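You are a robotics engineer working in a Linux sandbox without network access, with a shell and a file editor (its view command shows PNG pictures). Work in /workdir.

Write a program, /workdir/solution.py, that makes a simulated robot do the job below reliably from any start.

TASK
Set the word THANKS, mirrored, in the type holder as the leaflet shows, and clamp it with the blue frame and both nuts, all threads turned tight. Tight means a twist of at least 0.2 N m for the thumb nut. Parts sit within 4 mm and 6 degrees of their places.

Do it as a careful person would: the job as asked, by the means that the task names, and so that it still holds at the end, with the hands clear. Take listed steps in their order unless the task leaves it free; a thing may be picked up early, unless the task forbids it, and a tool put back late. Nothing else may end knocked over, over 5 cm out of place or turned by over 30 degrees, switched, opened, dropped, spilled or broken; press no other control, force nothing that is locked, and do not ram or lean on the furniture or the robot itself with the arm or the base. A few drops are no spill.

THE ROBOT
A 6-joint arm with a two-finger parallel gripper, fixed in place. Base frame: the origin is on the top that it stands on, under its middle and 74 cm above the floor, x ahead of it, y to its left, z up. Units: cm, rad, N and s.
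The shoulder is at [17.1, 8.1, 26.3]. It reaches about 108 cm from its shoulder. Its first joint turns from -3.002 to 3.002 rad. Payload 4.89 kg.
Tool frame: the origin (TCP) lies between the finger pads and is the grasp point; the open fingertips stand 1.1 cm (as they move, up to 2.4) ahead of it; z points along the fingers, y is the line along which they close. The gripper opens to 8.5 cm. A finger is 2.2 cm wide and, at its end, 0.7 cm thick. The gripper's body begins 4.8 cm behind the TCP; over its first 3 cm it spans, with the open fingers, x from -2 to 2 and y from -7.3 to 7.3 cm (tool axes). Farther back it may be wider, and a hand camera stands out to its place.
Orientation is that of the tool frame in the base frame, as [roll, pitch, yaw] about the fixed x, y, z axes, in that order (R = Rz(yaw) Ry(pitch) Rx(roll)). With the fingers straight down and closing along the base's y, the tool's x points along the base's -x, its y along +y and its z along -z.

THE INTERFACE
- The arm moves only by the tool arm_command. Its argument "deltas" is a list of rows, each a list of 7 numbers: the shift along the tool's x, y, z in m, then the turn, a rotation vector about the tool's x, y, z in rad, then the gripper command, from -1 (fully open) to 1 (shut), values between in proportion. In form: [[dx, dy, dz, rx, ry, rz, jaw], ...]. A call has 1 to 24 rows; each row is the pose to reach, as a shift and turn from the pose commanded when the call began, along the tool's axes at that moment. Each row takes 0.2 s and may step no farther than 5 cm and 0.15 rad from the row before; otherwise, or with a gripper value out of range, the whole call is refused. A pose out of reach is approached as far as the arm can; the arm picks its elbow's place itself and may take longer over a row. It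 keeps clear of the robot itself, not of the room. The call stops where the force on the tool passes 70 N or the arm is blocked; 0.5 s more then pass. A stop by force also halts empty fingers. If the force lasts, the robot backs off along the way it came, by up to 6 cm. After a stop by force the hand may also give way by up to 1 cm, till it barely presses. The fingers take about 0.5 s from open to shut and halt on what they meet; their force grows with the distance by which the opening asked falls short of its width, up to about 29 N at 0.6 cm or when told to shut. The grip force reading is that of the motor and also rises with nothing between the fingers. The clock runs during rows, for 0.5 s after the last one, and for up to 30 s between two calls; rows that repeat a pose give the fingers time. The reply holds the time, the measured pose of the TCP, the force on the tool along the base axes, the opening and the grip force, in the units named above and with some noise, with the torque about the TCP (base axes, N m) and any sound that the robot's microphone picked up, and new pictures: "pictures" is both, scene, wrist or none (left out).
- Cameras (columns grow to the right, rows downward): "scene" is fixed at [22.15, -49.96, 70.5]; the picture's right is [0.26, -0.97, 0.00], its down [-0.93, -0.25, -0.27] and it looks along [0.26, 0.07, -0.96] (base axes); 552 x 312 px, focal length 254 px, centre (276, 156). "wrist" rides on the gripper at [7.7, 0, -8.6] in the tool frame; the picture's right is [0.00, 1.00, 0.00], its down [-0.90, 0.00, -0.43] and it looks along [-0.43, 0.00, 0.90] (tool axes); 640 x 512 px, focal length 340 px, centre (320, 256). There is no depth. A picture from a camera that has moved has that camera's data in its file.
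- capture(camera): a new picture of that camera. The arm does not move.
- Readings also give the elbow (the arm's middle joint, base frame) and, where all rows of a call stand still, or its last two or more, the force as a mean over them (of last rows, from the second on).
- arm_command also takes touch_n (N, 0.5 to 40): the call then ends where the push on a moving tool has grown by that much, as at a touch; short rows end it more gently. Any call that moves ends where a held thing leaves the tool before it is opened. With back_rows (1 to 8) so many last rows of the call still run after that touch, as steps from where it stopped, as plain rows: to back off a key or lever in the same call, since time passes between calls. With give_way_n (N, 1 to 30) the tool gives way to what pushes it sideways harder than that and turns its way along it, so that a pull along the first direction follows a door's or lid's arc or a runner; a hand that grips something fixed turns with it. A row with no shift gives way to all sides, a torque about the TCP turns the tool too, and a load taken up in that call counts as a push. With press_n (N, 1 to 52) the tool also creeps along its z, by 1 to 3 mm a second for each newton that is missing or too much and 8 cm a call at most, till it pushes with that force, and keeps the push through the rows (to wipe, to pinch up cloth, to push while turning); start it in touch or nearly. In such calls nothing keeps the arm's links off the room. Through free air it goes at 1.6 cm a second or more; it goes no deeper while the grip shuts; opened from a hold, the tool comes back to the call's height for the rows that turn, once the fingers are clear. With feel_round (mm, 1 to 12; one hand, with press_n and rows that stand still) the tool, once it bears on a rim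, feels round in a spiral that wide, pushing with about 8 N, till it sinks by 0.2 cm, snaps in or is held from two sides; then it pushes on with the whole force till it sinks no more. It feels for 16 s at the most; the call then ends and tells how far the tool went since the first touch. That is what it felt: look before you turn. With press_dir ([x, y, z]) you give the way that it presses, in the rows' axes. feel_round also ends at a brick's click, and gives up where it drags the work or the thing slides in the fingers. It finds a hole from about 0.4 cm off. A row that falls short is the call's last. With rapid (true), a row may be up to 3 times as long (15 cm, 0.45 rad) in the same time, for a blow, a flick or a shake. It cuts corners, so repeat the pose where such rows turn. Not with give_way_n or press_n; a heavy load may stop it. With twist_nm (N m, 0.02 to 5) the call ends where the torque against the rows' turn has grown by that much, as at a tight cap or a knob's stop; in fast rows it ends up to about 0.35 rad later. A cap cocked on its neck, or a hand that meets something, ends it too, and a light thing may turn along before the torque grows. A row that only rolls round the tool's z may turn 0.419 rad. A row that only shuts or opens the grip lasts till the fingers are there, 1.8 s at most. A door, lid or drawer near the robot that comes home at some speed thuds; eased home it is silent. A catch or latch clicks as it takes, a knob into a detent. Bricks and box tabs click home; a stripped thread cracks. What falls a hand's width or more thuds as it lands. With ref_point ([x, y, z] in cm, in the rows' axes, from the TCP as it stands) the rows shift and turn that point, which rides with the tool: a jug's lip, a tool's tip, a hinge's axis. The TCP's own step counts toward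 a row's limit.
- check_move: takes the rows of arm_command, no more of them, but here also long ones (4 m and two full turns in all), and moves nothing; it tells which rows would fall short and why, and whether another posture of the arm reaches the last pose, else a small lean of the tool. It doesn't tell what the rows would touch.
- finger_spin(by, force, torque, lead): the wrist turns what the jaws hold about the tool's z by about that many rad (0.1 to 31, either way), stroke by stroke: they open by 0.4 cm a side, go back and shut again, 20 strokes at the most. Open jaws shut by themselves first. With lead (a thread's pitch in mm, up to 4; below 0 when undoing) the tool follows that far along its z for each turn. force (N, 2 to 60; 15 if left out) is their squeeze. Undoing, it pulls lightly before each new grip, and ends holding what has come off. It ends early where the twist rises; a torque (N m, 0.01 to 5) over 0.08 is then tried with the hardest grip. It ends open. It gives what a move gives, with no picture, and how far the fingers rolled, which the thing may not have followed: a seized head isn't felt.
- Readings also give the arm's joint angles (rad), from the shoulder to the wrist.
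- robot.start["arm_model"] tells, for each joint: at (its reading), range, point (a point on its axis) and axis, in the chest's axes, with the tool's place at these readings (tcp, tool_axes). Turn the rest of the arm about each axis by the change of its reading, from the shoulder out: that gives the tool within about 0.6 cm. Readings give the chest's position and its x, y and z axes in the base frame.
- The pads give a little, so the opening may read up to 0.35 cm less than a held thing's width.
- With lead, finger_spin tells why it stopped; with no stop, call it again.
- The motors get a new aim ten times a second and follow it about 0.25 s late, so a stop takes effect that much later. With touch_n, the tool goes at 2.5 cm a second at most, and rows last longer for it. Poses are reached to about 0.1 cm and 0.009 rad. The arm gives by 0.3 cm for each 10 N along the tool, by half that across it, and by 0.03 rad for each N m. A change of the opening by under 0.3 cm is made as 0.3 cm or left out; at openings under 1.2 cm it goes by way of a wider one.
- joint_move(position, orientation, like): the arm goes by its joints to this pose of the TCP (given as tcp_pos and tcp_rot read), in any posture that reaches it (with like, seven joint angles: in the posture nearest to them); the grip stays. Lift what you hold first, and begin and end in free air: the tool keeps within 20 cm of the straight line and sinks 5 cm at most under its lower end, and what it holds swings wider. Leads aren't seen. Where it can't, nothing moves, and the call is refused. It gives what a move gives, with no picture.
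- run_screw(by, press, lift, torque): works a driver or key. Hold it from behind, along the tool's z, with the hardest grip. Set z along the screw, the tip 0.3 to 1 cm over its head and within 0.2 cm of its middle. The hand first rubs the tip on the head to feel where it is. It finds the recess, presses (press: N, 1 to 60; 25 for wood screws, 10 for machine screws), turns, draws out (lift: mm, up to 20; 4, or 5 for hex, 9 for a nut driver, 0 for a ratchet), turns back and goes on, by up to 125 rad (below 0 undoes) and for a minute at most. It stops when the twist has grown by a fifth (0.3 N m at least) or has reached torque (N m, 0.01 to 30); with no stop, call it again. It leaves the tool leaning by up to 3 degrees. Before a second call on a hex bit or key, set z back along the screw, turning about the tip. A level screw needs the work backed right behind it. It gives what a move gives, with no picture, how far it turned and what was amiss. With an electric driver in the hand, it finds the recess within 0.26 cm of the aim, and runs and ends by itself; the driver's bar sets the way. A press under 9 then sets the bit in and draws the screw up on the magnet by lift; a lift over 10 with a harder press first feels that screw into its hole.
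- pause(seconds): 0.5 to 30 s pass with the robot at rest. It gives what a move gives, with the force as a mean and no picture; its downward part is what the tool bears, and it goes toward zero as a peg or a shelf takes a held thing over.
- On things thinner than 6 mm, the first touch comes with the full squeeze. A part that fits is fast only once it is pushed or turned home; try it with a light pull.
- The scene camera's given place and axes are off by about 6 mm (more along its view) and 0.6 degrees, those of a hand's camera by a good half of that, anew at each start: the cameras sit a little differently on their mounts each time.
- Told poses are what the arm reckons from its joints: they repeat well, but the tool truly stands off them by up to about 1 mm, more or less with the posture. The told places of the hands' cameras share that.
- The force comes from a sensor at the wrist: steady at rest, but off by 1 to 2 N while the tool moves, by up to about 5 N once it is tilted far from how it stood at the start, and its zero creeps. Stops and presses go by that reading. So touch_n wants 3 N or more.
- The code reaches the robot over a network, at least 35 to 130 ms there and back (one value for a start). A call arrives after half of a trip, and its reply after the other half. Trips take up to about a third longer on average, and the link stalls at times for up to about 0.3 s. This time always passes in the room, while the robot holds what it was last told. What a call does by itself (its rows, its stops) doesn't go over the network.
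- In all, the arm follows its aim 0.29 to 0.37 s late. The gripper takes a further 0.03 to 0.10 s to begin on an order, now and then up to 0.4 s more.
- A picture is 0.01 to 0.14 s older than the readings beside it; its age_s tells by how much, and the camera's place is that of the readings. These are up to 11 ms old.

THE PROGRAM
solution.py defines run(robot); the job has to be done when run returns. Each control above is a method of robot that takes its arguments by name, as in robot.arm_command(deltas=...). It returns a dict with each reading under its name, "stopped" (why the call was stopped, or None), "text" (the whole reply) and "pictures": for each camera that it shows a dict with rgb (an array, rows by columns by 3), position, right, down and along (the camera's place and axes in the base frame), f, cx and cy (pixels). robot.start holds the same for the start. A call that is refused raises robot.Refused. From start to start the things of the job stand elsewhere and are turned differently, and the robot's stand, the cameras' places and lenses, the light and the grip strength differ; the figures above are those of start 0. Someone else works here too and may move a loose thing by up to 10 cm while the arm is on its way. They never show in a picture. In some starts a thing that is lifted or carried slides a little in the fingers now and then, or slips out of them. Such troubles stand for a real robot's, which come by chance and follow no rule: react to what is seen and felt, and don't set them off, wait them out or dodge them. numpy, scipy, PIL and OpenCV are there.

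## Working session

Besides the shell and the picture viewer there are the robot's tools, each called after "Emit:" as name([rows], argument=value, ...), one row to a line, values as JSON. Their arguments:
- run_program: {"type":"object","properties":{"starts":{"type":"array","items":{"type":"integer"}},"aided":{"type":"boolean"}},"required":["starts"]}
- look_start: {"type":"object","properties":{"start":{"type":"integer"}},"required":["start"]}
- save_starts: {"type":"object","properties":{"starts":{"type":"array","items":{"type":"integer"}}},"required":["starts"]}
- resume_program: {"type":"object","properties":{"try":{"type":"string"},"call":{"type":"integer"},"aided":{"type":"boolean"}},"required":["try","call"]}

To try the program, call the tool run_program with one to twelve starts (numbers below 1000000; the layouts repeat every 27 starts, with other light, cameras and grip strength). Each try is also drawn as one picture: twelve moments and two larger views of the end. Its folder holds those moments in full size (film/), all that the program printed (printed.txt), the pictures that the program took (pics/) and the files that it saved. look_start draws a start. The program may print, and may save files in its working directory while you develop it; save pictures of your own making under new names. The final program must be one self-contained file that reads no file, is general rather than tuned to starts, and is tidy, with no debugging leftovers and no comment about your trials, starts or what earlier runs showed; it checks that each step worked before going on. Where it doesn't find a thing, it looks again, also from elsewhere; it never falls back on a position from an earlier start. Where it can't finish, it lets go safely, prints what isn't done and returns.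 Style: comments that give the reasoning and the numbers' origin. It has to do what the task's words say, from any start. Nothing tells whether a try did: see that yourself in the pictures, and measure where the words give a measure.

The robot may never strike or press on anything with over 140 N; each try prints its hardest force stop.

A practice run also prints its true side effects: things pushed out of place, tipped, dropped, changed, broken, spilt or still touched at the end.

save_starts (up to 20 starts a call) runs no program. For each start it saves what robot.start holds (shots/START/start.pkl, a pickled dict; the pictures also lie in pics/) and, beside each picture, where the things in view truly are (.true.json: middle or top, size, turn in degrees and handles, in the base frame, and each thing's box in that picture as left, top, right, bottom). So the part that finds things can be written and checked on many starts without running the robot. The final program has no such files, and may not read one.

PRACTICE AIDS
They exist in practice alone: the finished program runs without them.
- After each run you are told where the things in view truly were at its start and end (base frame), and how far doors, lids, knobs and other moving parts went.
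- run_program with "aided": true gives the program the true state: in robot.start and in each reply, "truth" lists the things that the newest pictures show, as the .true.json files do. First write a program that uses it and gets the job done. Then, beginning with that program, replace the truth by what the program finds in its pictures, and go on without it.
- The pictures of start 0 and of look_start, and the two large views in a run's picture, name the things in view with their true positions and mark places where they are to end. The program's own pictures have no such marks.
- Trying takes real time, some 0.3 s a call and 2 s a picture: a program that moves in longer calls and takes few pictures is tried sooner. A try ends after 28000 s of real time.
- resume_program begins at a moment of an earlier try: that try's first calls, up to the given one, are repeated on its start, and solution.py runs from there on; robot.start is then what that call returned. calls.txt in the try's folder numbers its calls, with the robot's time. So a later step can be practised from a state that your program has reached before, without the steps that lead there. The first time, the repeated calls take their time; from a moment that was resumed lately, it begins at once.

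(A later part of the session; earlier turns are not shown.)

Emit:
run_program(starts=[6,7,8,15,19,20,21,25], aided=true)

```text
start 6: the program ran to its end; ended at 1686 s after 775 calls; force stops 0; side effects: none; picture: runs/024_start6/film.png
truly, at the start (base frame, cm): type holder middle [23.2, -54.5, 1.6], turned 105.0 degrees; brass letter s middle [47.7, -69.3, 1.3], turned 98.0 degrees; brass letter k middle [26.6, -84.4, 2.1], turned -21.0 degrees; brass letter n middle [44.5, -80.5, 1.3], turned -170.0 degrees; brass letter a middle [10.2, -83.6, 1.3], turned -48.0 degrees; brass letter h middle [14.1, -77.9, 1.3], turned -94.0 degrees; brass letter t middle [18.1, -85.8, 1.3], turned 125.0 degrees; steel spacer middle [39.8, -61.9, 1.1], turned -91.0 degrees; clamp frame middle [21.2, -34.6, 1.5], turned -179.0 degrees; thumb nut middle [37.8, -32.9, 0.7], turned 89.0 degrees; thumb nut middle [30.5, -19.5, 0.7], turned -85.0 degrees; frame rest middle [21.2, -34.6, 0.6], turned -179.0 degrees; nesting box lid middle [26.5, -1.0, 0.7], turned 92.0 degrees
truly, at the end (base frame, cm): type holder middle [23.2, -54.6, 1.6], turned 105.0 degrees; brass letter s middle [29.7, -58.7, 2.1], turned -75.0 degrees; brass letter k middle [29.3, -57.0, 2.1], turned 105.0 degrees; brass letter n middle [28.8, -55.0, 2.1], turned -75.0 degrees; brass letter a middle [28.2, -53.0, 2.1], turned 105.0 degrees; brass letter h middle [27.7, -51.0, 2.1], turned -75.0 degrees; brass letter t middle [27.1, -48.5, 2.0], turned -166.0 degrees; steel spacer middle [40.0, -61.9, 1.1], turned -91.0 degrees; clamp frame middle [21.2, -34.6, 1.5], turned -179.0 degrees; thumb nut middle [37.8, -32.9, 0.7], turned 89.0 degrees; frame rest middle [21.2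, -34.6, 0.6], turned -179.0 degrees; brass letter e middle [36.8, -80.5, 2.1], turned 90.0 degrees; type board middle [30.4, -80.5, 0.6], turned 90.0 degrees; brass letter l middle [24.0, -80.6, 2.1], turned 90.0 degrees; leaflet middle [-4.2, -46.3, 13.3], turned 87.0 degrees
Trying again: the S slipped out of the fingers.
Trying again: the K slipped out of the fingers.
Trying again: the arm could not reach a pose.
Trying again: the N slipped out of the fingers.
Trying again: the A slipped out of the fingers.
Trying again: the H slipped out of the fingers.
Trying again: the T slipped out of the fingers.
Stopped, because the T was not found.  Not done: setting the T, setting the spacer, laying the frame on, screwing on the nut by the S, screwing on the nut by the spacer, tightening the nuts.

start 7: the program ran to its end; ended at 3304 s after 1452 calls; force stops 0; side effects: none; picture: runs/024_start7/film.png
truly, at the start (base frame, cm): type holder middle [38.1, -51.6, 1.6], turned -1.0 degrees; brass letter s middle [28.9, -74.8, 2.1], turned 11.0 degrees; brass letter k middle [47.0, -63.3, 1.3], turned 115.0 degrees; brass letter n middle [51.9, -88.6, 1.3], turned 115.0 degrees; brass letter a middle [35.2, -81.5, 2.1], turned -91.0 degrees; brass letter h middle [21.7, -45.9, 1.3], turned 68.0 degrees; brass letter t middle [16.4, -64.1, 1.3], turned -148.0 degrees; steel spacer middle [37.3, -65.3, 1.1], turned -57.0 degrees; clamp frame middle [36.9, -33.2, 1.5], turned 156.0 degrees; thumb nut middle [46.2, -23.1, 0.7], turned 72.0 degrees; thumb nut middle [16.5, -30.5, 0.7], turned -26.0 degrees; frame rest middle [36.9, -33.2, 0.6], turned 156.0 degrees; nesting box lid middle [31.5, -1.0, 0.7], turned 92.0 degrees
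truly, at the end (base frame, cm): type holder middle [38.1, -51.3, 1.6], turned -1.0 degrees; brass letter s middle [32.4, -56.4, 2.0], turned 179.0 degrees; brass letter k middle [34.1, -56.5, 2.0], turned -1.0 degrees; brass letter n middle [36.2, -56.5, 2.0], turned 179.0 degrees; brass letter a middle [38.3, -56.6, 2.0], turned -1.0 degrees; brass letter h middle [40.3, -56.6, 2.0], turned -1.0 degrees; brass letter t middle [42.3, -56.7, 2.0], turned -1.0 degrees; steel spacer middle [43.8, -56.7, 1.8], turned -1.0 degrees; clamp frame middle [38.0, -56.6, 1.7], turned -1.0 degrees; thumb nut middle [48.4, -56.8, 2.6], turned 78.0 degrees; thumb nut middle [27.6, -56.3, 2.6], turned -102.0 degrees; frame rest middle [36.9, -33.2, 0.6], turned 156.0 degrees; brass letter e middle [41.9, -80.5, 2.1], turned 90.0 degrees; type board middle [35.5, -80.5, 0.6], turned 90.0 degrees; brass letter l middle [29.1, -80.5, 2.1], turned 90.0 degrees; leaflet middle [2.3, -53.3, 13.3], turned 90.0 degrees
Trying again: the S slipped out of the fingers.
Trying again: the K slipped out of the fingers.
Trying again: the N slipped out of the fingers.
Trying again: the A slipped out of the fingers.
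Trying again: the letter is no longer where it was seen.
Trying again: the H slipped out of the fingers.
Trying again: the letter slipped out of the fingers.
Trying again: the T slipped out of the fingers.
Trying again: the spacer slipped out of the fingers.
Trying again: the frame slipped out of the fingers.
Trying again: the frame slipped out of the fingers.
Trying again: the frame has shifted in the fingers.
Trying again: the frame slipped out of the fingers.
Trying again: the frame did not go over the letters.
Trying again: the nut slipped out of the fingers.
Trying again: the nut slipped out of the fingers.
THANKS is set and clamped, and both nuts are tight.

start 8: the program ran to its end; ended at 2750 s after 1156 calls; force stops 0; side effects: none; picture: runs/024_start8/film.png
truly, at the start (base frame, cm): type holder middle [31.0, -62.8, 1.6], turned 2.0 degrees; brass letter a middle [50.7, -48.7, 1.3], turned 61.0 degrees; brass letter h middle [52.8, -77.8, 1.3], turned 47.0 degrees; brass letter t middle [38.1, -50.4, 1.3], turned 176.0 degrees; clamp frame middle [35.3, -35.5, 1.5], turned 171.0 degrees; thumb nut middle [36.4, -22.2, 0.7], turned -13.0 degrees; nesting box lid middle [31.5, -6.0, 0.7], turned 92.0 degrees; frame rest middle [35.3, -35.5, 0.6], turned 171.0 degrees; nesting box lid middle [39.0, 8.5, 0.7], turned 94.0 degrees; nesting box middle [31.0, 10.5, 1.2], turned 95.0 degrees
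truly, at the end (base frame, cm): type holder middle [31.0, -62.5, 1.6], turned 2.0 degrees; brass letter s middle [25.5, -68.0, 2.0], turned -178.0 degrees; brass letter k middle [27.2, -67.9, 2.0], turned 2.0 degrees; brass letter n middle [29.3, -67.9, 2.0], turned 2.0 degrees; brass letter a middle [31.4, -67.8, 2.0], turned 2.0 degrees; brass letter h middle [33.4, -67.8, 2.0], turned -178.0 degrees; brass letter t middle [35.4, -67.7, 2.0], turned 2.0 degrees; steel spacer middle [36.9, -67.6, 1.8], turned 2.0 degrees; clamp frame middle [31.2, -67.9, 1.7], turned 2.0 degrees; thumb nut middle [41.6, -67.5, 2.6], turned -137.0 degrees; thumb nut middle [20.8, -68.1, 2.6], turned -47.0 degrees; brass letter l middle [25.6, -86.8, 2.1], turned 86.0 degrees; type board middle [32.0, -87.2, 0.6], turned 86.0 degrees; brass letter e middle [38.3, -87.7, 2.1], turned 86.0 degrees; leaflet middle [-0.4, -67.8, 13.3], turned 91.0 degrees; frame rest middle [35.3, -35.5, 0.6], turned 171.0 degrees
Trying again: the S slipped out of the fingers.
Trying again: the letter is no longer where it was seen.
Trying again: the letter is no longer where it was seen.
Trying again: the K slipped out of the fingers.
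Trying again: the H slipped out of the fingers.
Trying again: the T slipped out of the fingers.
Trying again: the spacer slipped out of the fingers.
Trying again: the nut slipped out of the fingers.
Trying again: the nut slipped out of the fingers.
THANKS is set and clamped, and both nuts are tight.

start 15: the program ran to its end; ended at 3246 s after 1279 calls; force stops 0; side effects: none; picture: runs/024_start15/film.png
truly, at the start (base frame, cm): type holder middle [28.6, -53.4, 1.6], turned 92.0 degrees; brass letter s middle [16.7, -50.6, 1.3], turned -19.0 degrees; brass letter k middle [28.9, -80.9, 2.1], turned 1.0 degrees; brass letter n middle [42.2, -87.7, 1.3], turned 104.0 degrees; brass letter a middle [25.4, -74.8, 2.1], turned 170.0 degrees; brass letter h middle [10.7, -78.9, 1.3], turned 161.0 degrees; brass letter t middle [20.5, -83.4, 2.1], turned -89.0 degrees; steel spacer middle [3.2, -80.8, 1.1], turned 169.0 degrees; clamp frame middle [29.1, -34.2, 1.5], turned -173.0 degrees; thumb nut middle [40.7, -20.8, 0.7], turned 71.0 degrees; thumb nut middle [41.1, -59.4, 0.7], turned -118.0 degrees; leaflet middle [-6.1, -52.7, 13.3], turned 104.0 degrees; frame rest middle [29.1, -34.2, 0.6], turned -173.0 degrees
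truly, at the end (base frame, cm): type holder middle [28.6, -53.4, 1.6], turned 91.0 degrees; brass letter s middle [34.0, -58.8, 2.0], turned -89.0 degrees; brass letter k middle [34.0, -57.1, 2.0], turned 91.0 degrees; brass letter n middle [33.9, -55.0, 2.1], turned 91.0 degrees; brass letter a middle [33.9, -52.9, 2.1], turned 91.0 degrees; brass letter h middle [33.8, -50.9, 2.1], turned -89.0 degrees; brass letter t middle [33.7, -48.9, 2.1], turned 91.0 degrees; steel spacer middle [33.7, -47.4, 1.9], turned -89.0 degrees; clamp frame middle [33.9, -53.2, 1.8], turned -89.0 degrees; thumb nut middle [34.1, -63.6, 2.6], turned 55.0 degrees; thumb nut middle [33.5, -42.9, 2.7], turned 91.0 degrees; type board middle [26.3, -77.5, 0.6], turned 91.0 degrees; frame rest middle [29.1, -34.2, 0.6], turned -173.0 degrees; brass letter l middle [19.9, -77.5, 2.1], turned 91.0 degrees; leaflet middle [-6.1, -52.7, 13.3], turned 104.0 degrees
Trying again: the S slipped out of the fingers.
Trying again: the N slipped out of the fingers.
Trying again: the A slipped out of the fingers.
Trying again: the H slipped out of the fingers.
Trying again: the spacer slipped out of the fingers.
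Trying again: the frame slipped out of the fingers.
Trying again: the nut slipped out of the fingers.
Trying again: the nut slipped out of the fingers.
Trying again: no clear way for the arm.
Trying again: no clear way for the arm.
Trying again: no clear way for the arm.
Trying again: the nut did not go on its stud.
Stopped, because the nut by the spacer was not felt to be tight.  Not done: tightening the nuts.

start 19: the program ran to its end; ended at 721 s after 350 calls; force stops 0; side effects: none; picture: runs/024_start19/film.png
truly, at the start (base frame, cm): type holder middle [23.9, -57.0, 1.6], turned 180.0 degrees; brass letter s middle [20.2, -88.4, 2.1], turned 88.0 degrees; brass letter k middle [34.0, -87.9, 2.1], turned -106.0 degrees; brass letter n middle [27.4, -88.4, 2.1], turned 138.0 degrees; brass letter a middle [43.7, -54.1, 1.3], turned -73.0 degrees; brass letter h middle [44.0, -74.7, 1.3], turned -75.0 degrees; brass letter t middle [42.1, -68.5, 1.3], turned -135.0 degrees; steel spacer middle [46.4, -60.7, 1.1], turned 168.0 degrees; clamp frame middle [34.4, -35.3, 1.5], turned -163.0 degrees; thumb nut middle [47.1, -48.0, 0.7], turned 15.0 degrees; thumb nut middle [24.6, -20.5, 0.7], turned 25.0 degrees; leaflet middle [-2.9, -68.3, 13.3], turned 98.0 degrees
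truly, at the end (base frame, cm): type holder middle [23.9, -57.0, 1.6], turned 180.0 degrees; brass letter s middle [29.7, -51.8, 2.1], turned -1.0 degrees; brass letter k middle [27.9, -51.8, 2.1], turned 179.0 degrees; brass letter n middle [25.9, -51.7, 2.1], turned 179.0 degrees; brass letter a middle [26.8, -52.1, 4.6], turned -164.0 degrees; brass letter h middle [44.0, -74.7, 1.3], turned -75.0 degrees; brass letter t middle [42.1, -68.5, 1.3], turned -135.0 degrees; steel spacer middle [46.4, -60.7, 1.1], turned 168.0 degrees; clamp frame middle [34.4, -35.3, 1.5], turned -163.0 degrees; thumb nut middle [47.1, -48.0, 0.7], turned 15.0 degrees; thumb nut middle [24.6, -20.5, 0.7], turned 25.0 degrees; leaflet middle [-2.9, -68.3, 13.3], turned 98.0 degrees; frame rest middle [34.4, -35.3, 0.6], turned -163.0 degrees; brass letter e middle [31.5, -79.4, 2.1], turned 108.0 degrees; type board middle [25.4, -81.4, 0.6], turned 108.0 degrees; brass letter l middle [19.4, -83.4, 2.1], turned 108.0 degrees
Trying again: the S slipped out of the fingers.
Trying again: the K slipped out of the fingers.
Trying again: the A slipped out of the fingers.
Stopped, because the A was not found.  Not done: setting the A, setting the H, setting the T, setting the spacer, laying the frame on, screwing on the nut by the S, screwing on the nut by the spacer, tightening the nuts.

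start 20: the program ran to its end; ended at 1422 s after 704 calls; force stops 0; side effects: none; picture: runs/024_start20/film.png
truly, at the start (base frame, cm): type holder middle [26.9, -63.5, 1.6], turned 103.0 degrees; brass letter s middle [36.8, -86.4, 2.1], turned -162.0 degrees; brass letter k middle [30.4, -87.4, 2.1], turned 20.0 degrees; brass letter n middle [44.6, -74.1, 1.3], turned 24.0 degrees; brass letter a middle [49.7, -80.1, 1.3], turned -93.0 degrees; brass letter h middle [49.6, -92.4, 1.3], turned 79.0 degrees; brass letter t middle [50.2, -61.1, 1.3], turned 46.0 degrees; steel spacer middle [41.4, -83.6, 1.9], turned -128.0 degrees; clamp frame middle [40.6, -40.3, 1.5], turned 159.0 degrees; thumb nut middle [42.1, -28.5, 0.7], turned 15.0 degrees; thumb nut middle [47.9, -67.0, 0.7], turned 141.0 degrees; leaflet middle [0.0, -57.7, 13.3], turned 88.0 degrees; frame rest middle [40.6, -40.3, 0.6], turned 159.0 degrees
truly, at the end (base frame, cm): type holder middle [26.9, -63.5, 1.6], turned 103.0 degrees; brass letter s middle [33.2, -67.9, 2.1], turned 103.0 degrees; brass letter k middle [32.9, -66.1, 2.1], turned 103.0 degrees; brass letter n middle [32.4, -64.1, 2.1], turned 103.0 degrees; brass letter a middle [31.9, -62.1, 2.1], turned 103.0 degrees; brass letter h middle [31.5, -60.1, 2.1], turned 103.0 degrees; brass letter t middle [31.0, -58.2, 2.1], turned 103.0 degrees; steel spacer middle [30.7, -56.7, 1.9], turned -78.0 degrees; clamp frame middle [36.1, -55.3, 0.3], turned 105.0 degrees; thumb nut middle [42.1, -28.5, 0.7], turned 15.0 degrees; thumb nut middle [47.9, -67.0, 0.7], turned 141.0 degrees; frame rest middle [40.6, -40.3, 0.6], turned 159.0 degrees; leaflet middle [0.0, -57.7, 13.3], turned 88.0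 degrees; brass letter e middle [41.0, -91.0, 2.1], turned 94.0 degrees; type board middle [34.7, -91.4, 0.6], turned 94.0 degrees; brass letter l middle [28.3, -91.8, 2.1], turned 94.0 degrees
Trying again: the S slipped out of the fingers.
Trying again: the N slipped out of the fingers.
Trying again: the A slipped out of the fingers.
Trying again: the H slipped out of the fingers.
Trying again: the frame slipped out of the fingers.
Trying again: the frame lies where the fingers cannot get at it.
Trying again: the frame lies where the fingers cannot get at it.
Stopped, because the frame was not found.  Not done: laying the frame on, screwing on the nut by the S, screwing on the nut by the spacer, tightening the nuts.

start 21: the program ran to its end; ended at 1111 s after 543 calls; force stops 0; side effects: none; picture: runs/024_start21/film.png
truly, at the start (base frame, cm): type holder middle [21.7, -55.3, 1.6], turned 88.0 degrees; brass letter s middle [47.8, -73.4, 1.3], turned -59.0 degrees; brass letter k middle [39.1, -60.1, 1.3], turned -61.0 degrees; brass letter n middle [45.1, -63.0, 1.3], turned -109.0 degrees; brass letter a middle [34.7, -92.9, 1.3], turned -54.0 degrees; brass letter h middle [27.4, -71.7, 2.1], turned -98.0 degrees; brass letter t middle [39.7, -51.3, 1.3], turned 54.0 degrees; steel spacer middle [29.6, -81.3, 1.9], turned -29.0 degrees; clamp frame middle [32.8, -32.6, 1.5], turned -170.0 degrees; thumb nut middle [36.8, -45.0, 0.7], turned -51.0 degrees; thumb nut middle [33.8, -20.9, 0.7], turned 86.0 degrees; leaflet middle [-4.2, -66.4, 13.3], turned 88.0 degrees
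truly, at the end (base frame, cm): type holder middle [21.7, -55.3, 1.6], turned 88.0 degrees; brass letter s middle [26.7, -61.2, 2.1], turned -92.0 degrees; brass letter k middle [26.8, -59.5, 2.1], turned 88.0 degrees; brass letter n middle [26.8, -57.4, 2.1], turned -92.0 degrees; brass letter a middle [26.9, -55.3, 2.1], turned 88.0 degrees; brass letter h middle [27.2, -63.8, 2.7], turned -94.0 degrees; brass letter t middle [39.7, -51.3, 1.3], turned 54.0 degrees; steel spacer middle [29.6, -81.3, 1.9], turned -29.0 degrees; clamp frame middle [32.8, -32.6, 1.5], turned -170.0 degrees; thumb nut middle [36.8, -45.0, 0.7], turned -51.0 degrees; thumb nut middle [33.8, -20.9, 0.7], turned 86.0 degrees; brass letter l middle [24.1, -80.5, 2.1], turned 90.0 degrees; type board middle [30.5, -80.5, 0.6], turned 90.0 degrees; frame rest middle [32.8, -32.6, 0.6], turned -170.0 degrees; leaflet middle [-4.2, -66.4, 13.3], turned 88.0 degrees
Trying again: the S slipped out of the fingers.
Trying again: the K slipped out of the fingers.
Trying again: the N is no longer where it was seen.
Trying again: the N slipped out of the fingers.
Trying again: the A slipped out of the fingers.
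Trying again: the H slipped out of the fingers.
Stopped, because the H was not found.  Not done: setting the H, setting the T, setting the spacer, laying the frame on, screwing on the nut by the S, screwing on the nut by the spacer, tightening the nuts.

start 25: the program ran to its end; ended at 2087 s after 1076 calls; force stops 0; side effects: none; picture: runs/024_start25/film.png
truly, at the start (base frame, cm): type holder middle [33.2, -49.5, 1.6], turned -2.0 degrees; brass letter s middle [43.9, -66.0, 1.3], turned -76.0 degrees; brass letter k middle [20.9, -68.2, 1.3], turned -86.0 degrees; brass letter n middle [49.5, -65.3, 1.3], turned 18.0 degrees; brass letter a middle [29.7, -71.1, 2.1], turned -105.0 degrees; brass letter h middle [32.7, -91.9, 1.3], turned -40.0 degrees; brass letter t middle [52.8, -87.5, 1.3], turned 9.0 degrees; steel spacer middle [36.4, -63.9, 1.1], turned -44.0 degrees; clamp frame middle [36.5, -29.3, 1.5], turned -159.0 degrees; thumb nut middle [35.8, -17.9, 0.7], turned -26.0 degrees; thumb nut middle [15.4, -35.8, 0.7], turned -126.0 degrees; frame rest middle [36.5, -29.3, 0.6], turned -159.0 degrees; nesting box lid middle [31.5, -1.0, 0.7], turned 92.0 degrees
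truly, at the end (base frame, cm): type holder middle [33.2, -49.5, 1.6], turned -2.0 degrees; brass letter s middle [27.4, -54.7, 2.1], turned 178.0 degrees; brass letter k middle [29.1, -54.7, 2.1], turned -2.0 degrees; brass letter n middle [31.2, -54.7, 2.1], turned -2.0 degrees; brass letter a middle [33.3, -54.8, 2.1], turned -2.0 degrees; brass letter h middle [35.3, -54.8, 2.1], turned -2.0 degrees; brass letter t middle [37.3, -54.9, 2.1], turned -2.0 degrees; steel spacer middle [38.8, -54.9, 1.9], turned 180.0 degrees; clamp frame middle [33.3, -58.0, 1.1], turned 178.0 degrees; thumb nut middle [35.8, -17.9, 0.7], turned -26.0 degrees; thumb nut middle [15.4, -35.8, 0.7], turned -126.0 degrees; brass letter e middle [41.9, -80.5, 2.1], turned 90.0 degrees; brass letter l middle [29.1, -80.5, 2.1], turned 90.0 degrees; type board middle [35.5, -80.5, 0.6], turned 90.0 degrees; leaflet middle [2.3, -61.5, 13.3], turned 96.0 degrees; frame rest middle [36.5, -29.3, 0.6], turned -159.0 degrees
Trying again: the S slipped out of the fingers.
Trying again: the K could not be gripped.
Trying again: the K slipped out of the fingers.
Trying again: the N slipped out of the fingers.
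Trying again: the A slipped out of the fingers.
Trying again: the H slipped out of the fingers.
Trying again: the spacer slipped out of the fingers.
Trying again: the arm could not reach a pose.
Trying again: the spacer slipped out of the fingers.
Trying again: the frame slipped out of the fingers.
Trying again: the frame did not go over the letters.
Trying again: the frame slipped out of the fingers.
Trying again: the frame lies where the fingers cannot get at it.
Trying again: the frame lies where the fingers cannot get at it.
Trying again: the frame lies where the fingers cannot get at it.
Trying again: the frame lies where the fingers cannot get at it.
Trying again: the frame lies where the fingers cannot get at it.
Trying again: the frame lies where the fingers cannot get at it.
Trying again: the frame lies where the fingers cannot get at it.
Stopped, because the frame lies where the fingers cannot get at it.  Not done: laying the frame on, screwing on the nut by the S, screwing on the nut by the spacer, tightening the nuts.
```

```bash
cd /workdir; wc -l src/*.py; cat build.sh; cat inj.py; cat src/a_geometry.py src/b_arm.py
```

```text
  127 src/a_geometry.py
  223 src/b_arm.py
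  180 src/c_parts.py
  176 src/d_camera.py
  132 src/e_finding.py
  243 src/f_small.py
  135 src/g_grips.py
  325 src/h_bench.py
  400 src/i_job.py
 1941 total
#!/bin/bash
cd /workdir
if [ "$1" = final ]; then cat src/*.py | grep -v '#D$' > solution.py; else cat src/*.py rec.py > solution.py; fi
python3 -c "import ast;ast.parse(open('solution.py').read())"; python3 -m pyflakes solution.py 2>/dev/null | head; wc -l solution.py

# ---- practice only: let carried pieces fall near the holder
_go=Bench.go; _dropped=set(); _lot=[None]; P_DROP=0.75; FAR=11
def _dropping(self,target):
    if _lot[0] is None and self.holder: _lot[0]=np.random.default_rng(int(abs(self.holder.p[0]*1000+self.holder.p[1]*77)))
    import inspect
    caller=inspect.stack()[1].function
    tag=self.held and (self.held.name,len(self.set))
    if self.held and caller in ('set_sort','set_frame','set_nut') and tag not in _dropped:
        _dropped.add(tag)
        if _lot[0].random()<P_DROP:
            d=_lot[0].uniform(0,FAR); a=_lot[0].uniform(0,6.3)
            way=sweep(self.arm.tool,target,0.5)
            near=[p for p in way if norm(p.p-target.p)<=d+0.5]
            via=near[0] if self.held.name!='spacer' else target.shifted([0.4*d*np.cos(a),0.4*d*np.sin(a),0])
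            _go(self,via)
            note('X DROP',self.held.name,(self.holder.inv()@self.arm.tool@self.held.pose).p)
            self.arm.set_opening(self.arm.opening+1.0); self.arm.line(self.arm.tool.shifted(UP*1.5)); self.arm.set_opening(0)
            self.move(self.arm.tool.shifted(UP*0.2),1)
    _go(self,target)
Bench.go=_dropping
"""Set THANKS, mirrored, in the type holder and clamp it with the frame and both nuts.

The leaflet's order: S and K, N and A, H and T, the spacer, the frame, the nuts.
Seen with the handle pointing away, S stands at the left end of the pocket, the
spacer at the right end, and the letters' heads point to the handle.

All things are found with the hand camera.  The fits leave about 0.5 mm of play,
so each part is lined up in a picture that shows it in the fingers together with
the holder.  Lengths are in cm, angles in rad, forces in N.
"""
import collections
import functools
import itertools

import cv2
import numpy as np
from scipy.ndimage import gaussian_filter1d
from scipy.spatial.transform import Rotation

UP = np.array([0.0, 0.0, 1.0])
deg = np.radians


class Trouble(Exception):
    """A step cannot be done."""


class Mishap(Trouble):
    """A step went wrong in a way that a new try may mend."""


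# ---------------------------------------------------------------- geometry

def turn(x=0.0, y=0.0, z=0.0):
    """The matrix of a rotation vector."""
    return cv2.Rodrigues(np.array([x, y, z], float))[0]


def turn_of(R):
    return Rotation.from_matrix(R).as_rotvec()


def norm(v):
    return float(np.linalg.norm(v))


def heading(v):
    return float(np.arctan2(v[1], v[0]))


def ring(count, start=0.0):
    """So many angles, evenly round the circle."""
    return start + np.arange(count) * 2 * np.pi / count


class Pose:
    """A rigid placement; `pose @ x` carries another pose, or points, along."""

    def __init__(self, p=(0, 0, 0), R=np.eye(3)):
        self.p, self.R = np.array(p, float), np.array(R, float)

    def __matmul__(self, other):
        if isinstance(other, Pose):
            return Pose(self @ other.p, self.R @ other.R)
        return np.asarray(other, float) @ self.R.T + self.p

    def inv(self):
        return Pose(-self.R.T @ self.p, self.R.T)

    def nudged(self, step):
        """Shifted and turned by six numbers along the pose's own axes."""
        return self @ Pose(step[:3], turn(*step[3:]))

    def step_to(self, other):
        rel = self.inv() @ other
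        return np.r_[rel.p, turn_of(rel.R)]

    def shifted(self, shift):
        return Pose(self.p + shift, self.R)

    def at_height(self, z):
        return Pose([self.p[0], self.p[1], z], self.R)

    def levelled(self):
        return flat(*self.p, self.yaw)

    @property
    def yaw(self):
        return heading(self.R[:, 0])

    @property
    def tilt(self):
        return float(np.arccos(np.clip(self.R[2, 2], -1, 1)))


def flat(x, y, z=0.0, yaw=0.0):
    return Pose([x, y, z], turn(z=yaw))


def fingers_down(yaw):
    """Tool axes with the fingers straight down and the camera towards yaw."""
    return turn(z=yaw) @ np.diag([1.0, -1.0, -1.0])


def box(x, y, z):
    """A box as its lowest and highest corner; a single number stands for plus and minus."""
    return np.array([(-s, s) if np.isscalar(s) else sorted(s) for s in (x, y, z)], float).T


def corners(solid):
    return np.array(list(itertools.product(*solid.T)))


def placed(pose, solids):
    return [(pose, solid) for solid in solids]


def grown(solids, margin):
    return [(pose, solid + [[-margin], [margin]]) for pose, solid in solids]


def distance_to(points, solid):
    """Signed distance of points from a box."""
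    d = np.maximum(solid[0] - points, points - solid[1])
    return np.linalg.norm(np.maximum(d, 0), axis=-1) + np.minimum(d.max(-1), 0)


# ---------------------------------------------------------------- the arm

# Link lengths as robot.start["arm_model"] gives them: the first axis at the
# shoulder's height, upper arm, forearm, and the wrist's three offsets.
SHOULDER = np.array([6.0, 0.0, 26.3])
UPPER_ARM, FOREARM, WRIST_SIDE, WRIST_OUT, WRIST_TO_TCP = 42.5, 39.2, 13.4, 10.0, 24.2
ELBOW_RANGE = (0.22, 2.80)   # a little inside the joint's 0.03 to 2.86
ROLL_LIMIT = 3.02            # the last joint ends at 3.05
# The robot's stand and the foot of the mast on it, measured in pictures.
PEDESTAL, MAST = box((-20, 15.3), (-22, 14.5), (0, 10)), np.array([-8.0, -16.7])
# How near the robot lets itself come to the axes of mast and upper arm, as check_move tells.
MAST_RADIUS, HAND_TO_ARM, WRIST_TO_ARM = 3.5, 9.3, 7.6
WIDE = 8.5


def fingertip(opening):
    """How far the fingertips stand ahead of the TCP: they swing on a 5.7 cm link,
    from 1.1 cm when open to 2.4 cm when shut."""
    return 2.42 - 5.7 + np.sqrt(5.7 ** 2 - (opening / 2 - 0.63) ** 2)


def arm_axes(base, pitch):
    """Outward and sideways in the arm's plane, and the way of the wrist's middle link."""
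    out = np.array([np.cos(base), np.sin(base), 0.0])
    return out, np.array([-out[1], out[0], 0.0]), out * np.cos(pitch) - UP * np.sin(pitch)


class Posture:
    """The elbow-up posture of a tool pose.  `wrist` is the tool's pitch in the arm's
    plane, its lean out of that plane and the last joint's angle."""

    def __init__(self, tool):
        x, z = tool.R[:, 0], tool.R[:, 2]
        self.centre = tool.p - WRIST_TO_TCP * z
        v = self.centre - SHOULDER
        base = heading(v) - np.arcsin(WRIST_SIDE / max(norm(v[:2]), WRIST_SIDE))
        pitch = np.arctan2(-z @ arm_axes(base, 0)[0], -z[2])
        out, self.side, self.link = arm_axes(base, pitch)
        roll = np.arctan2(np.cross(x, self.link) @ z, -self.link @ x)
        self.wrist = np.array([pitch, -np.arcsin(np.clip(z @ self.side, -1, 1)), roll])
        v = v - WRIST_OUT * self.link
        cos = ((v @ out) ** 2 + v[2] ** 2 - UPPER_ARM ** 2 - FOREARM ** 2) / (2 * UPPER_ARM * FOREARM)
        self.bend = np.arccos(np.clip(cos, -1, 1))
        rise = np.arctan2(v @ out, v[2]) - np.arctan2(
            FOREARM * np.sin(self.bend), UPPER_ARM + FOREARM * np.cos(self.bend))
        self.elbow = SHOULDER + UPPER_ARM * (out * np.sin(rise) + UP * np.cos(rise))
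        self.reachable = (ELBOW_RANGE[0] < self.bend < ELBOW_RANGE[1] and abs(roll) < ROLL_LIMIT
                          and abs(self.wrist[1]) < 1.1 and rise > -1.3)


def tool_from_wrist(p, wrist):
    """The inverse of Posture.wrist: the tool's pose at p."""
    pitch, lean, roll = wrist
    v = p - SHOULDER
    base = heading(v) - np.arcsin(np.clip((WRIST_SIDE - WRIST_TO_TCP * np.sin(lean)) / norm(v[:2]), -1, 1))
    _, side, link = arm_axes(base, pitch)
    z = np.cross(side, link) * np.cos(lean) - side * np.sin(lean)
    x = turn(*(z * roll)) @ -link
    return Pose(p, np.column_stack([x, np.cross(z, x), z]))


@functools.lru_cache(None)
def hand_balls(opening):
    """The hand as balls (x, y, z, radius) in the tool frame; sizes from the robot's
    description and from pictures.  The fingers are exact, the rest has some margin."""
    o, tip = opening / 2, fingertip(opening)
    balls = [(x, s * (o + dy), tip - dz, 0.0) for s in (1, -1) for x in np.linspace(-1.1, 1.1, 5)
             for dy, dz in ((0, 0), (0.7, 0), (0, 0.7), (0.7, 0.7), (0, 1.3), (1.2, 1.3), (1.2, 2.2), (1.2, 3.1))]
    for s in (1, -1):
        balls += [(0, s * (o + 0.8), tip - 5.2, 1.9), (0, s * (4.4 + 0.2 * o), -6.5, 2.3), (0, s * 2, -7, 2.3)]
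    balls += [(0, 0, -11.5, 4.2), (0, 0, -15.5, 4.6), (8.3, 0, -10.2, 3.0), (5, 0, -12, 2.5)]
    return np.array(balls)


class Room:
    """What the robot has to keep clear of: a floor, its stand and mast, its own upper arm
    and the given solids (pairs of pose and box)."""

    def __init__(self, solids, floor=0.0):
        poses, boxes = zip((Pose(), PEDESTAL), *solids)
        self.places, self.axes = np.array([[pose.p] for pose in poses]), np.array([pose.R for pose in poses])
        self.boxes, self.floor = np.array(boxes).transpose(1, 0, 2)[:, :, None], floor

    def clearance(self, tool, opening, load=np.zeros((0, 3))):
        """The least gap at this pose, far below zero if it is out of reach.  `load` is
        points of a held part, in the tool frame."""
        posture = Posture(tool)
        if not posture.reachable:
            return -99.0
        hand = hand_balls(round(opening, 1))
        middle = posture.centre - WRIST_OUT * posture.link
        first = middle - WRIST_SIDE * posture.side
        wrist = [posture.centre + d * tool.R[:, 2] for d in (4, 0, -3)]
        wrist += [middle + d * posture.link for d in (5, 0, -2)]
        forearm = [first + d * posture.side for d in (9, 4.5, -2)]
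        forearm += [first + t * (posture.elbow - first) for t in np.linspace(0, 1, 9)]
        points = np.vstack([tool @ load, tool @ hand[:, :3], wrist, forearm])
        # The links have a radius of 4 cm; the rest is margin.
        radii = np.r_[np.zeros(len(load)), hand[:, 3], [5.2] * len(wrist), [5.5] * len(forearm)]
        gaps = np.min([distance_to((points - self.places) @ self.axes, self.boxes).min(0), points[:, 2] - self.floor,
                       np.linalg.norm(points[:, :2] - MAST, axis=1) - MAST_RADIUS], axis=0) - radii
        # The upper arm swings in the same plane as the hand.
        upper = SHOULDER + WRIST_SIDE * posture.side + np.outer(np.linspace(0, 0.6, 5), posture.elbow - SHOULDER)
        apart = (np.linalg.norm(points[:, None] - upper, axis=2).min(1) - radii)[:-len(forearm)]
        return min(gaps.min(), apart[:-len(wrist)].min() - HAND_TO_ARM, apart[-len(wrist):].min() - WRIST_TO_ARM)


def sweep(start, end, step, turn_step=0.13):
    """Poses along the straight line from start to end, one for each row.  The wrist's
    angles change evenly, so the last joint never passes through its stop."""
    w0, w1 = Posture(start).wrist, Posture(end).wrist
    count = max(1, int(np.ceil(norm(end.p - start.p) / step)), int(norm(turn_of(start.R.T @ end.R)) / turn_step))
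    while True:
        poses = [tool_from_wrist(start.p + t * (end.p - start.p), w0 + t * (w1 - w0))
                 for t in np.linspace(0, 1, count + 1)]
        worst = max(norm(turn_of(a.R.T @ b.R)) for a, b in zip(poses, poses[1:]))
        if worst <= turn_step or count > 200:
            return poses[1:]
        count = max(count + 1, int(count * worst / turn_step))


def route(start, end, clearance):
    """Poses to go by in straight lines, ending with `end`.  Detours are grown from both
    ends: first lifts, then places drawn by lot.  None if there is no way."""
    ends = [(pose, max(0.7 - clearance(pose), 0)) for pose in (start, end)]

    def free(pose):
        # 0.5 has to be left; near an end that has less, that much less.
        excuses = [lack * (1 - np.linalg.norm(near.step_to(pose) * [1, 1, 1, 6, 6, 6]) / 14) for near, lack in ends]
        return clearance(pose) + np.clip(max(excuses), 0, 6) > 0.5

    def clear(a, b):
        poses = sweep(a, b, 1.5, 0.08)
        return all(free(pose) for pose in poses[::4] + poses[2::4] + poses[1::2])

    def detours():
        for lift in (4, 9, 16, 26):
            for pose in (start, end):
                yield pose.shifted(UP * lift)
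        lot = np.random.default_rng(0)
        wrists = np.array([Posture(pose).wrist for pose in (start, end)])
        for count in range(500):
            t, stray = lot.choice([0, 0.5, 1]), min(0.3 + count / 100, 1.3)
            p = start.p + t * (end.p - start.p) + stray * lot.uniform([-20, -20, -3], [20, 20, 22])
            wrist = wrists[0] + lot.choice([t, lot.random()]) * (wrists[1] - wrists[0])
            yield tool_from_wrist(p, wrist * [lot.random(), lot.random(), 1] + stray * lot.normal(0, [0.2, 0.1, 0.5]))

    if clear(start, end):
        return [end]
    trees = [[start]], [[end]]
    for via in detours():
        if free(via):
            out, back = links = [next((path for path in tree[:12] if clear(path[-1], via)), None) for tree in trees]
            if out and back:
                return out[1:] + [via] + back[::-1]
            for tree, path in zip(trees, links):
                if path:
                    tree.append(path + [via])
    return None


class Arm:
    """Moves given as poses in the base frame, each from the last reading."""

    def __init__(self, robot):
        self.robot, self.reply, self.jaw = robot, robot.start, -1.0
        self.stalls = []   # places beyond which the arm would not go

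    @property
    def tool(self):
        return Pose(self.reply["tcp_pos"], Rotation.from_euler("xyz", self.reply["tcp_rot"]).as_matrix())

    @property
    def opening(self):
        return self.reply["opening"]

    def send(self, poses, **options):
        """One call; tells why it was stopped, if it was."""
        tool = self.tool
        rows = [[*map(float, tool.step_to(pose) * [0.01, 0.01, 0.01, 1, 1, 1]), self.jaw] for pose in poses]
        self.reply = self.robot.arm_command(deltas=rows, **options)
        if any(key.startswith("out of reach") for key in self.reply):
            self.stalls.append(self.tool.p)
            raise Mishap("the arm could not reach a pose")
        return self.reply["stopped"]

    def follow(self, poses, **options):
        """Any number of rows.  Each call starts from where the last one really ended."""
        for first in range(0, len(poses), 22):
            lead_in = sweep(self.tool, poses[first], 4.6, 0.135)
            if len(lead_in) > 3:
                raise Mishap("the arm strayed from its way")
            stopped = self.send(lead_in + poses[first + 1:first + 22], **options)
            if stopped:
                return stopped
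        return None

    def line(self, target, step=3.0, **options):
        return self.follow(sweep(self.tool, target, step), **options)

    def settle(self, target):
        """A move ends up to 1 mm and 0.009 rad off; take that out by the readings."""
        for _ in range(4):
            miss = self.tool.step_to(target)
            if norm(miss[:3]) < 0.022 and norm(miss[3:]) < 0.002:
                return
            self.follow(sweep(self.tool, target, 1.0) + [target])

    def wait(self, rows=3, **options):
        return self.send([self.tool] * rows, **options)

    def set_opening(self, opening):
        jaw = float(np.clip(1 - 2 * opening / WIDE, -1, 1))
        if jaw != self.jaw:
            self.jaw = jaw
            self.wait()

    def spin(self, angle, twist, pitch):
        """Run a nut along its thread; the fingers are left open."""
        self.reply = self.robot.finger_spin(by=angle, torque=twist, lead=pitch)
        self.jaw = 1 - 2 * self.opening / WIDE
```

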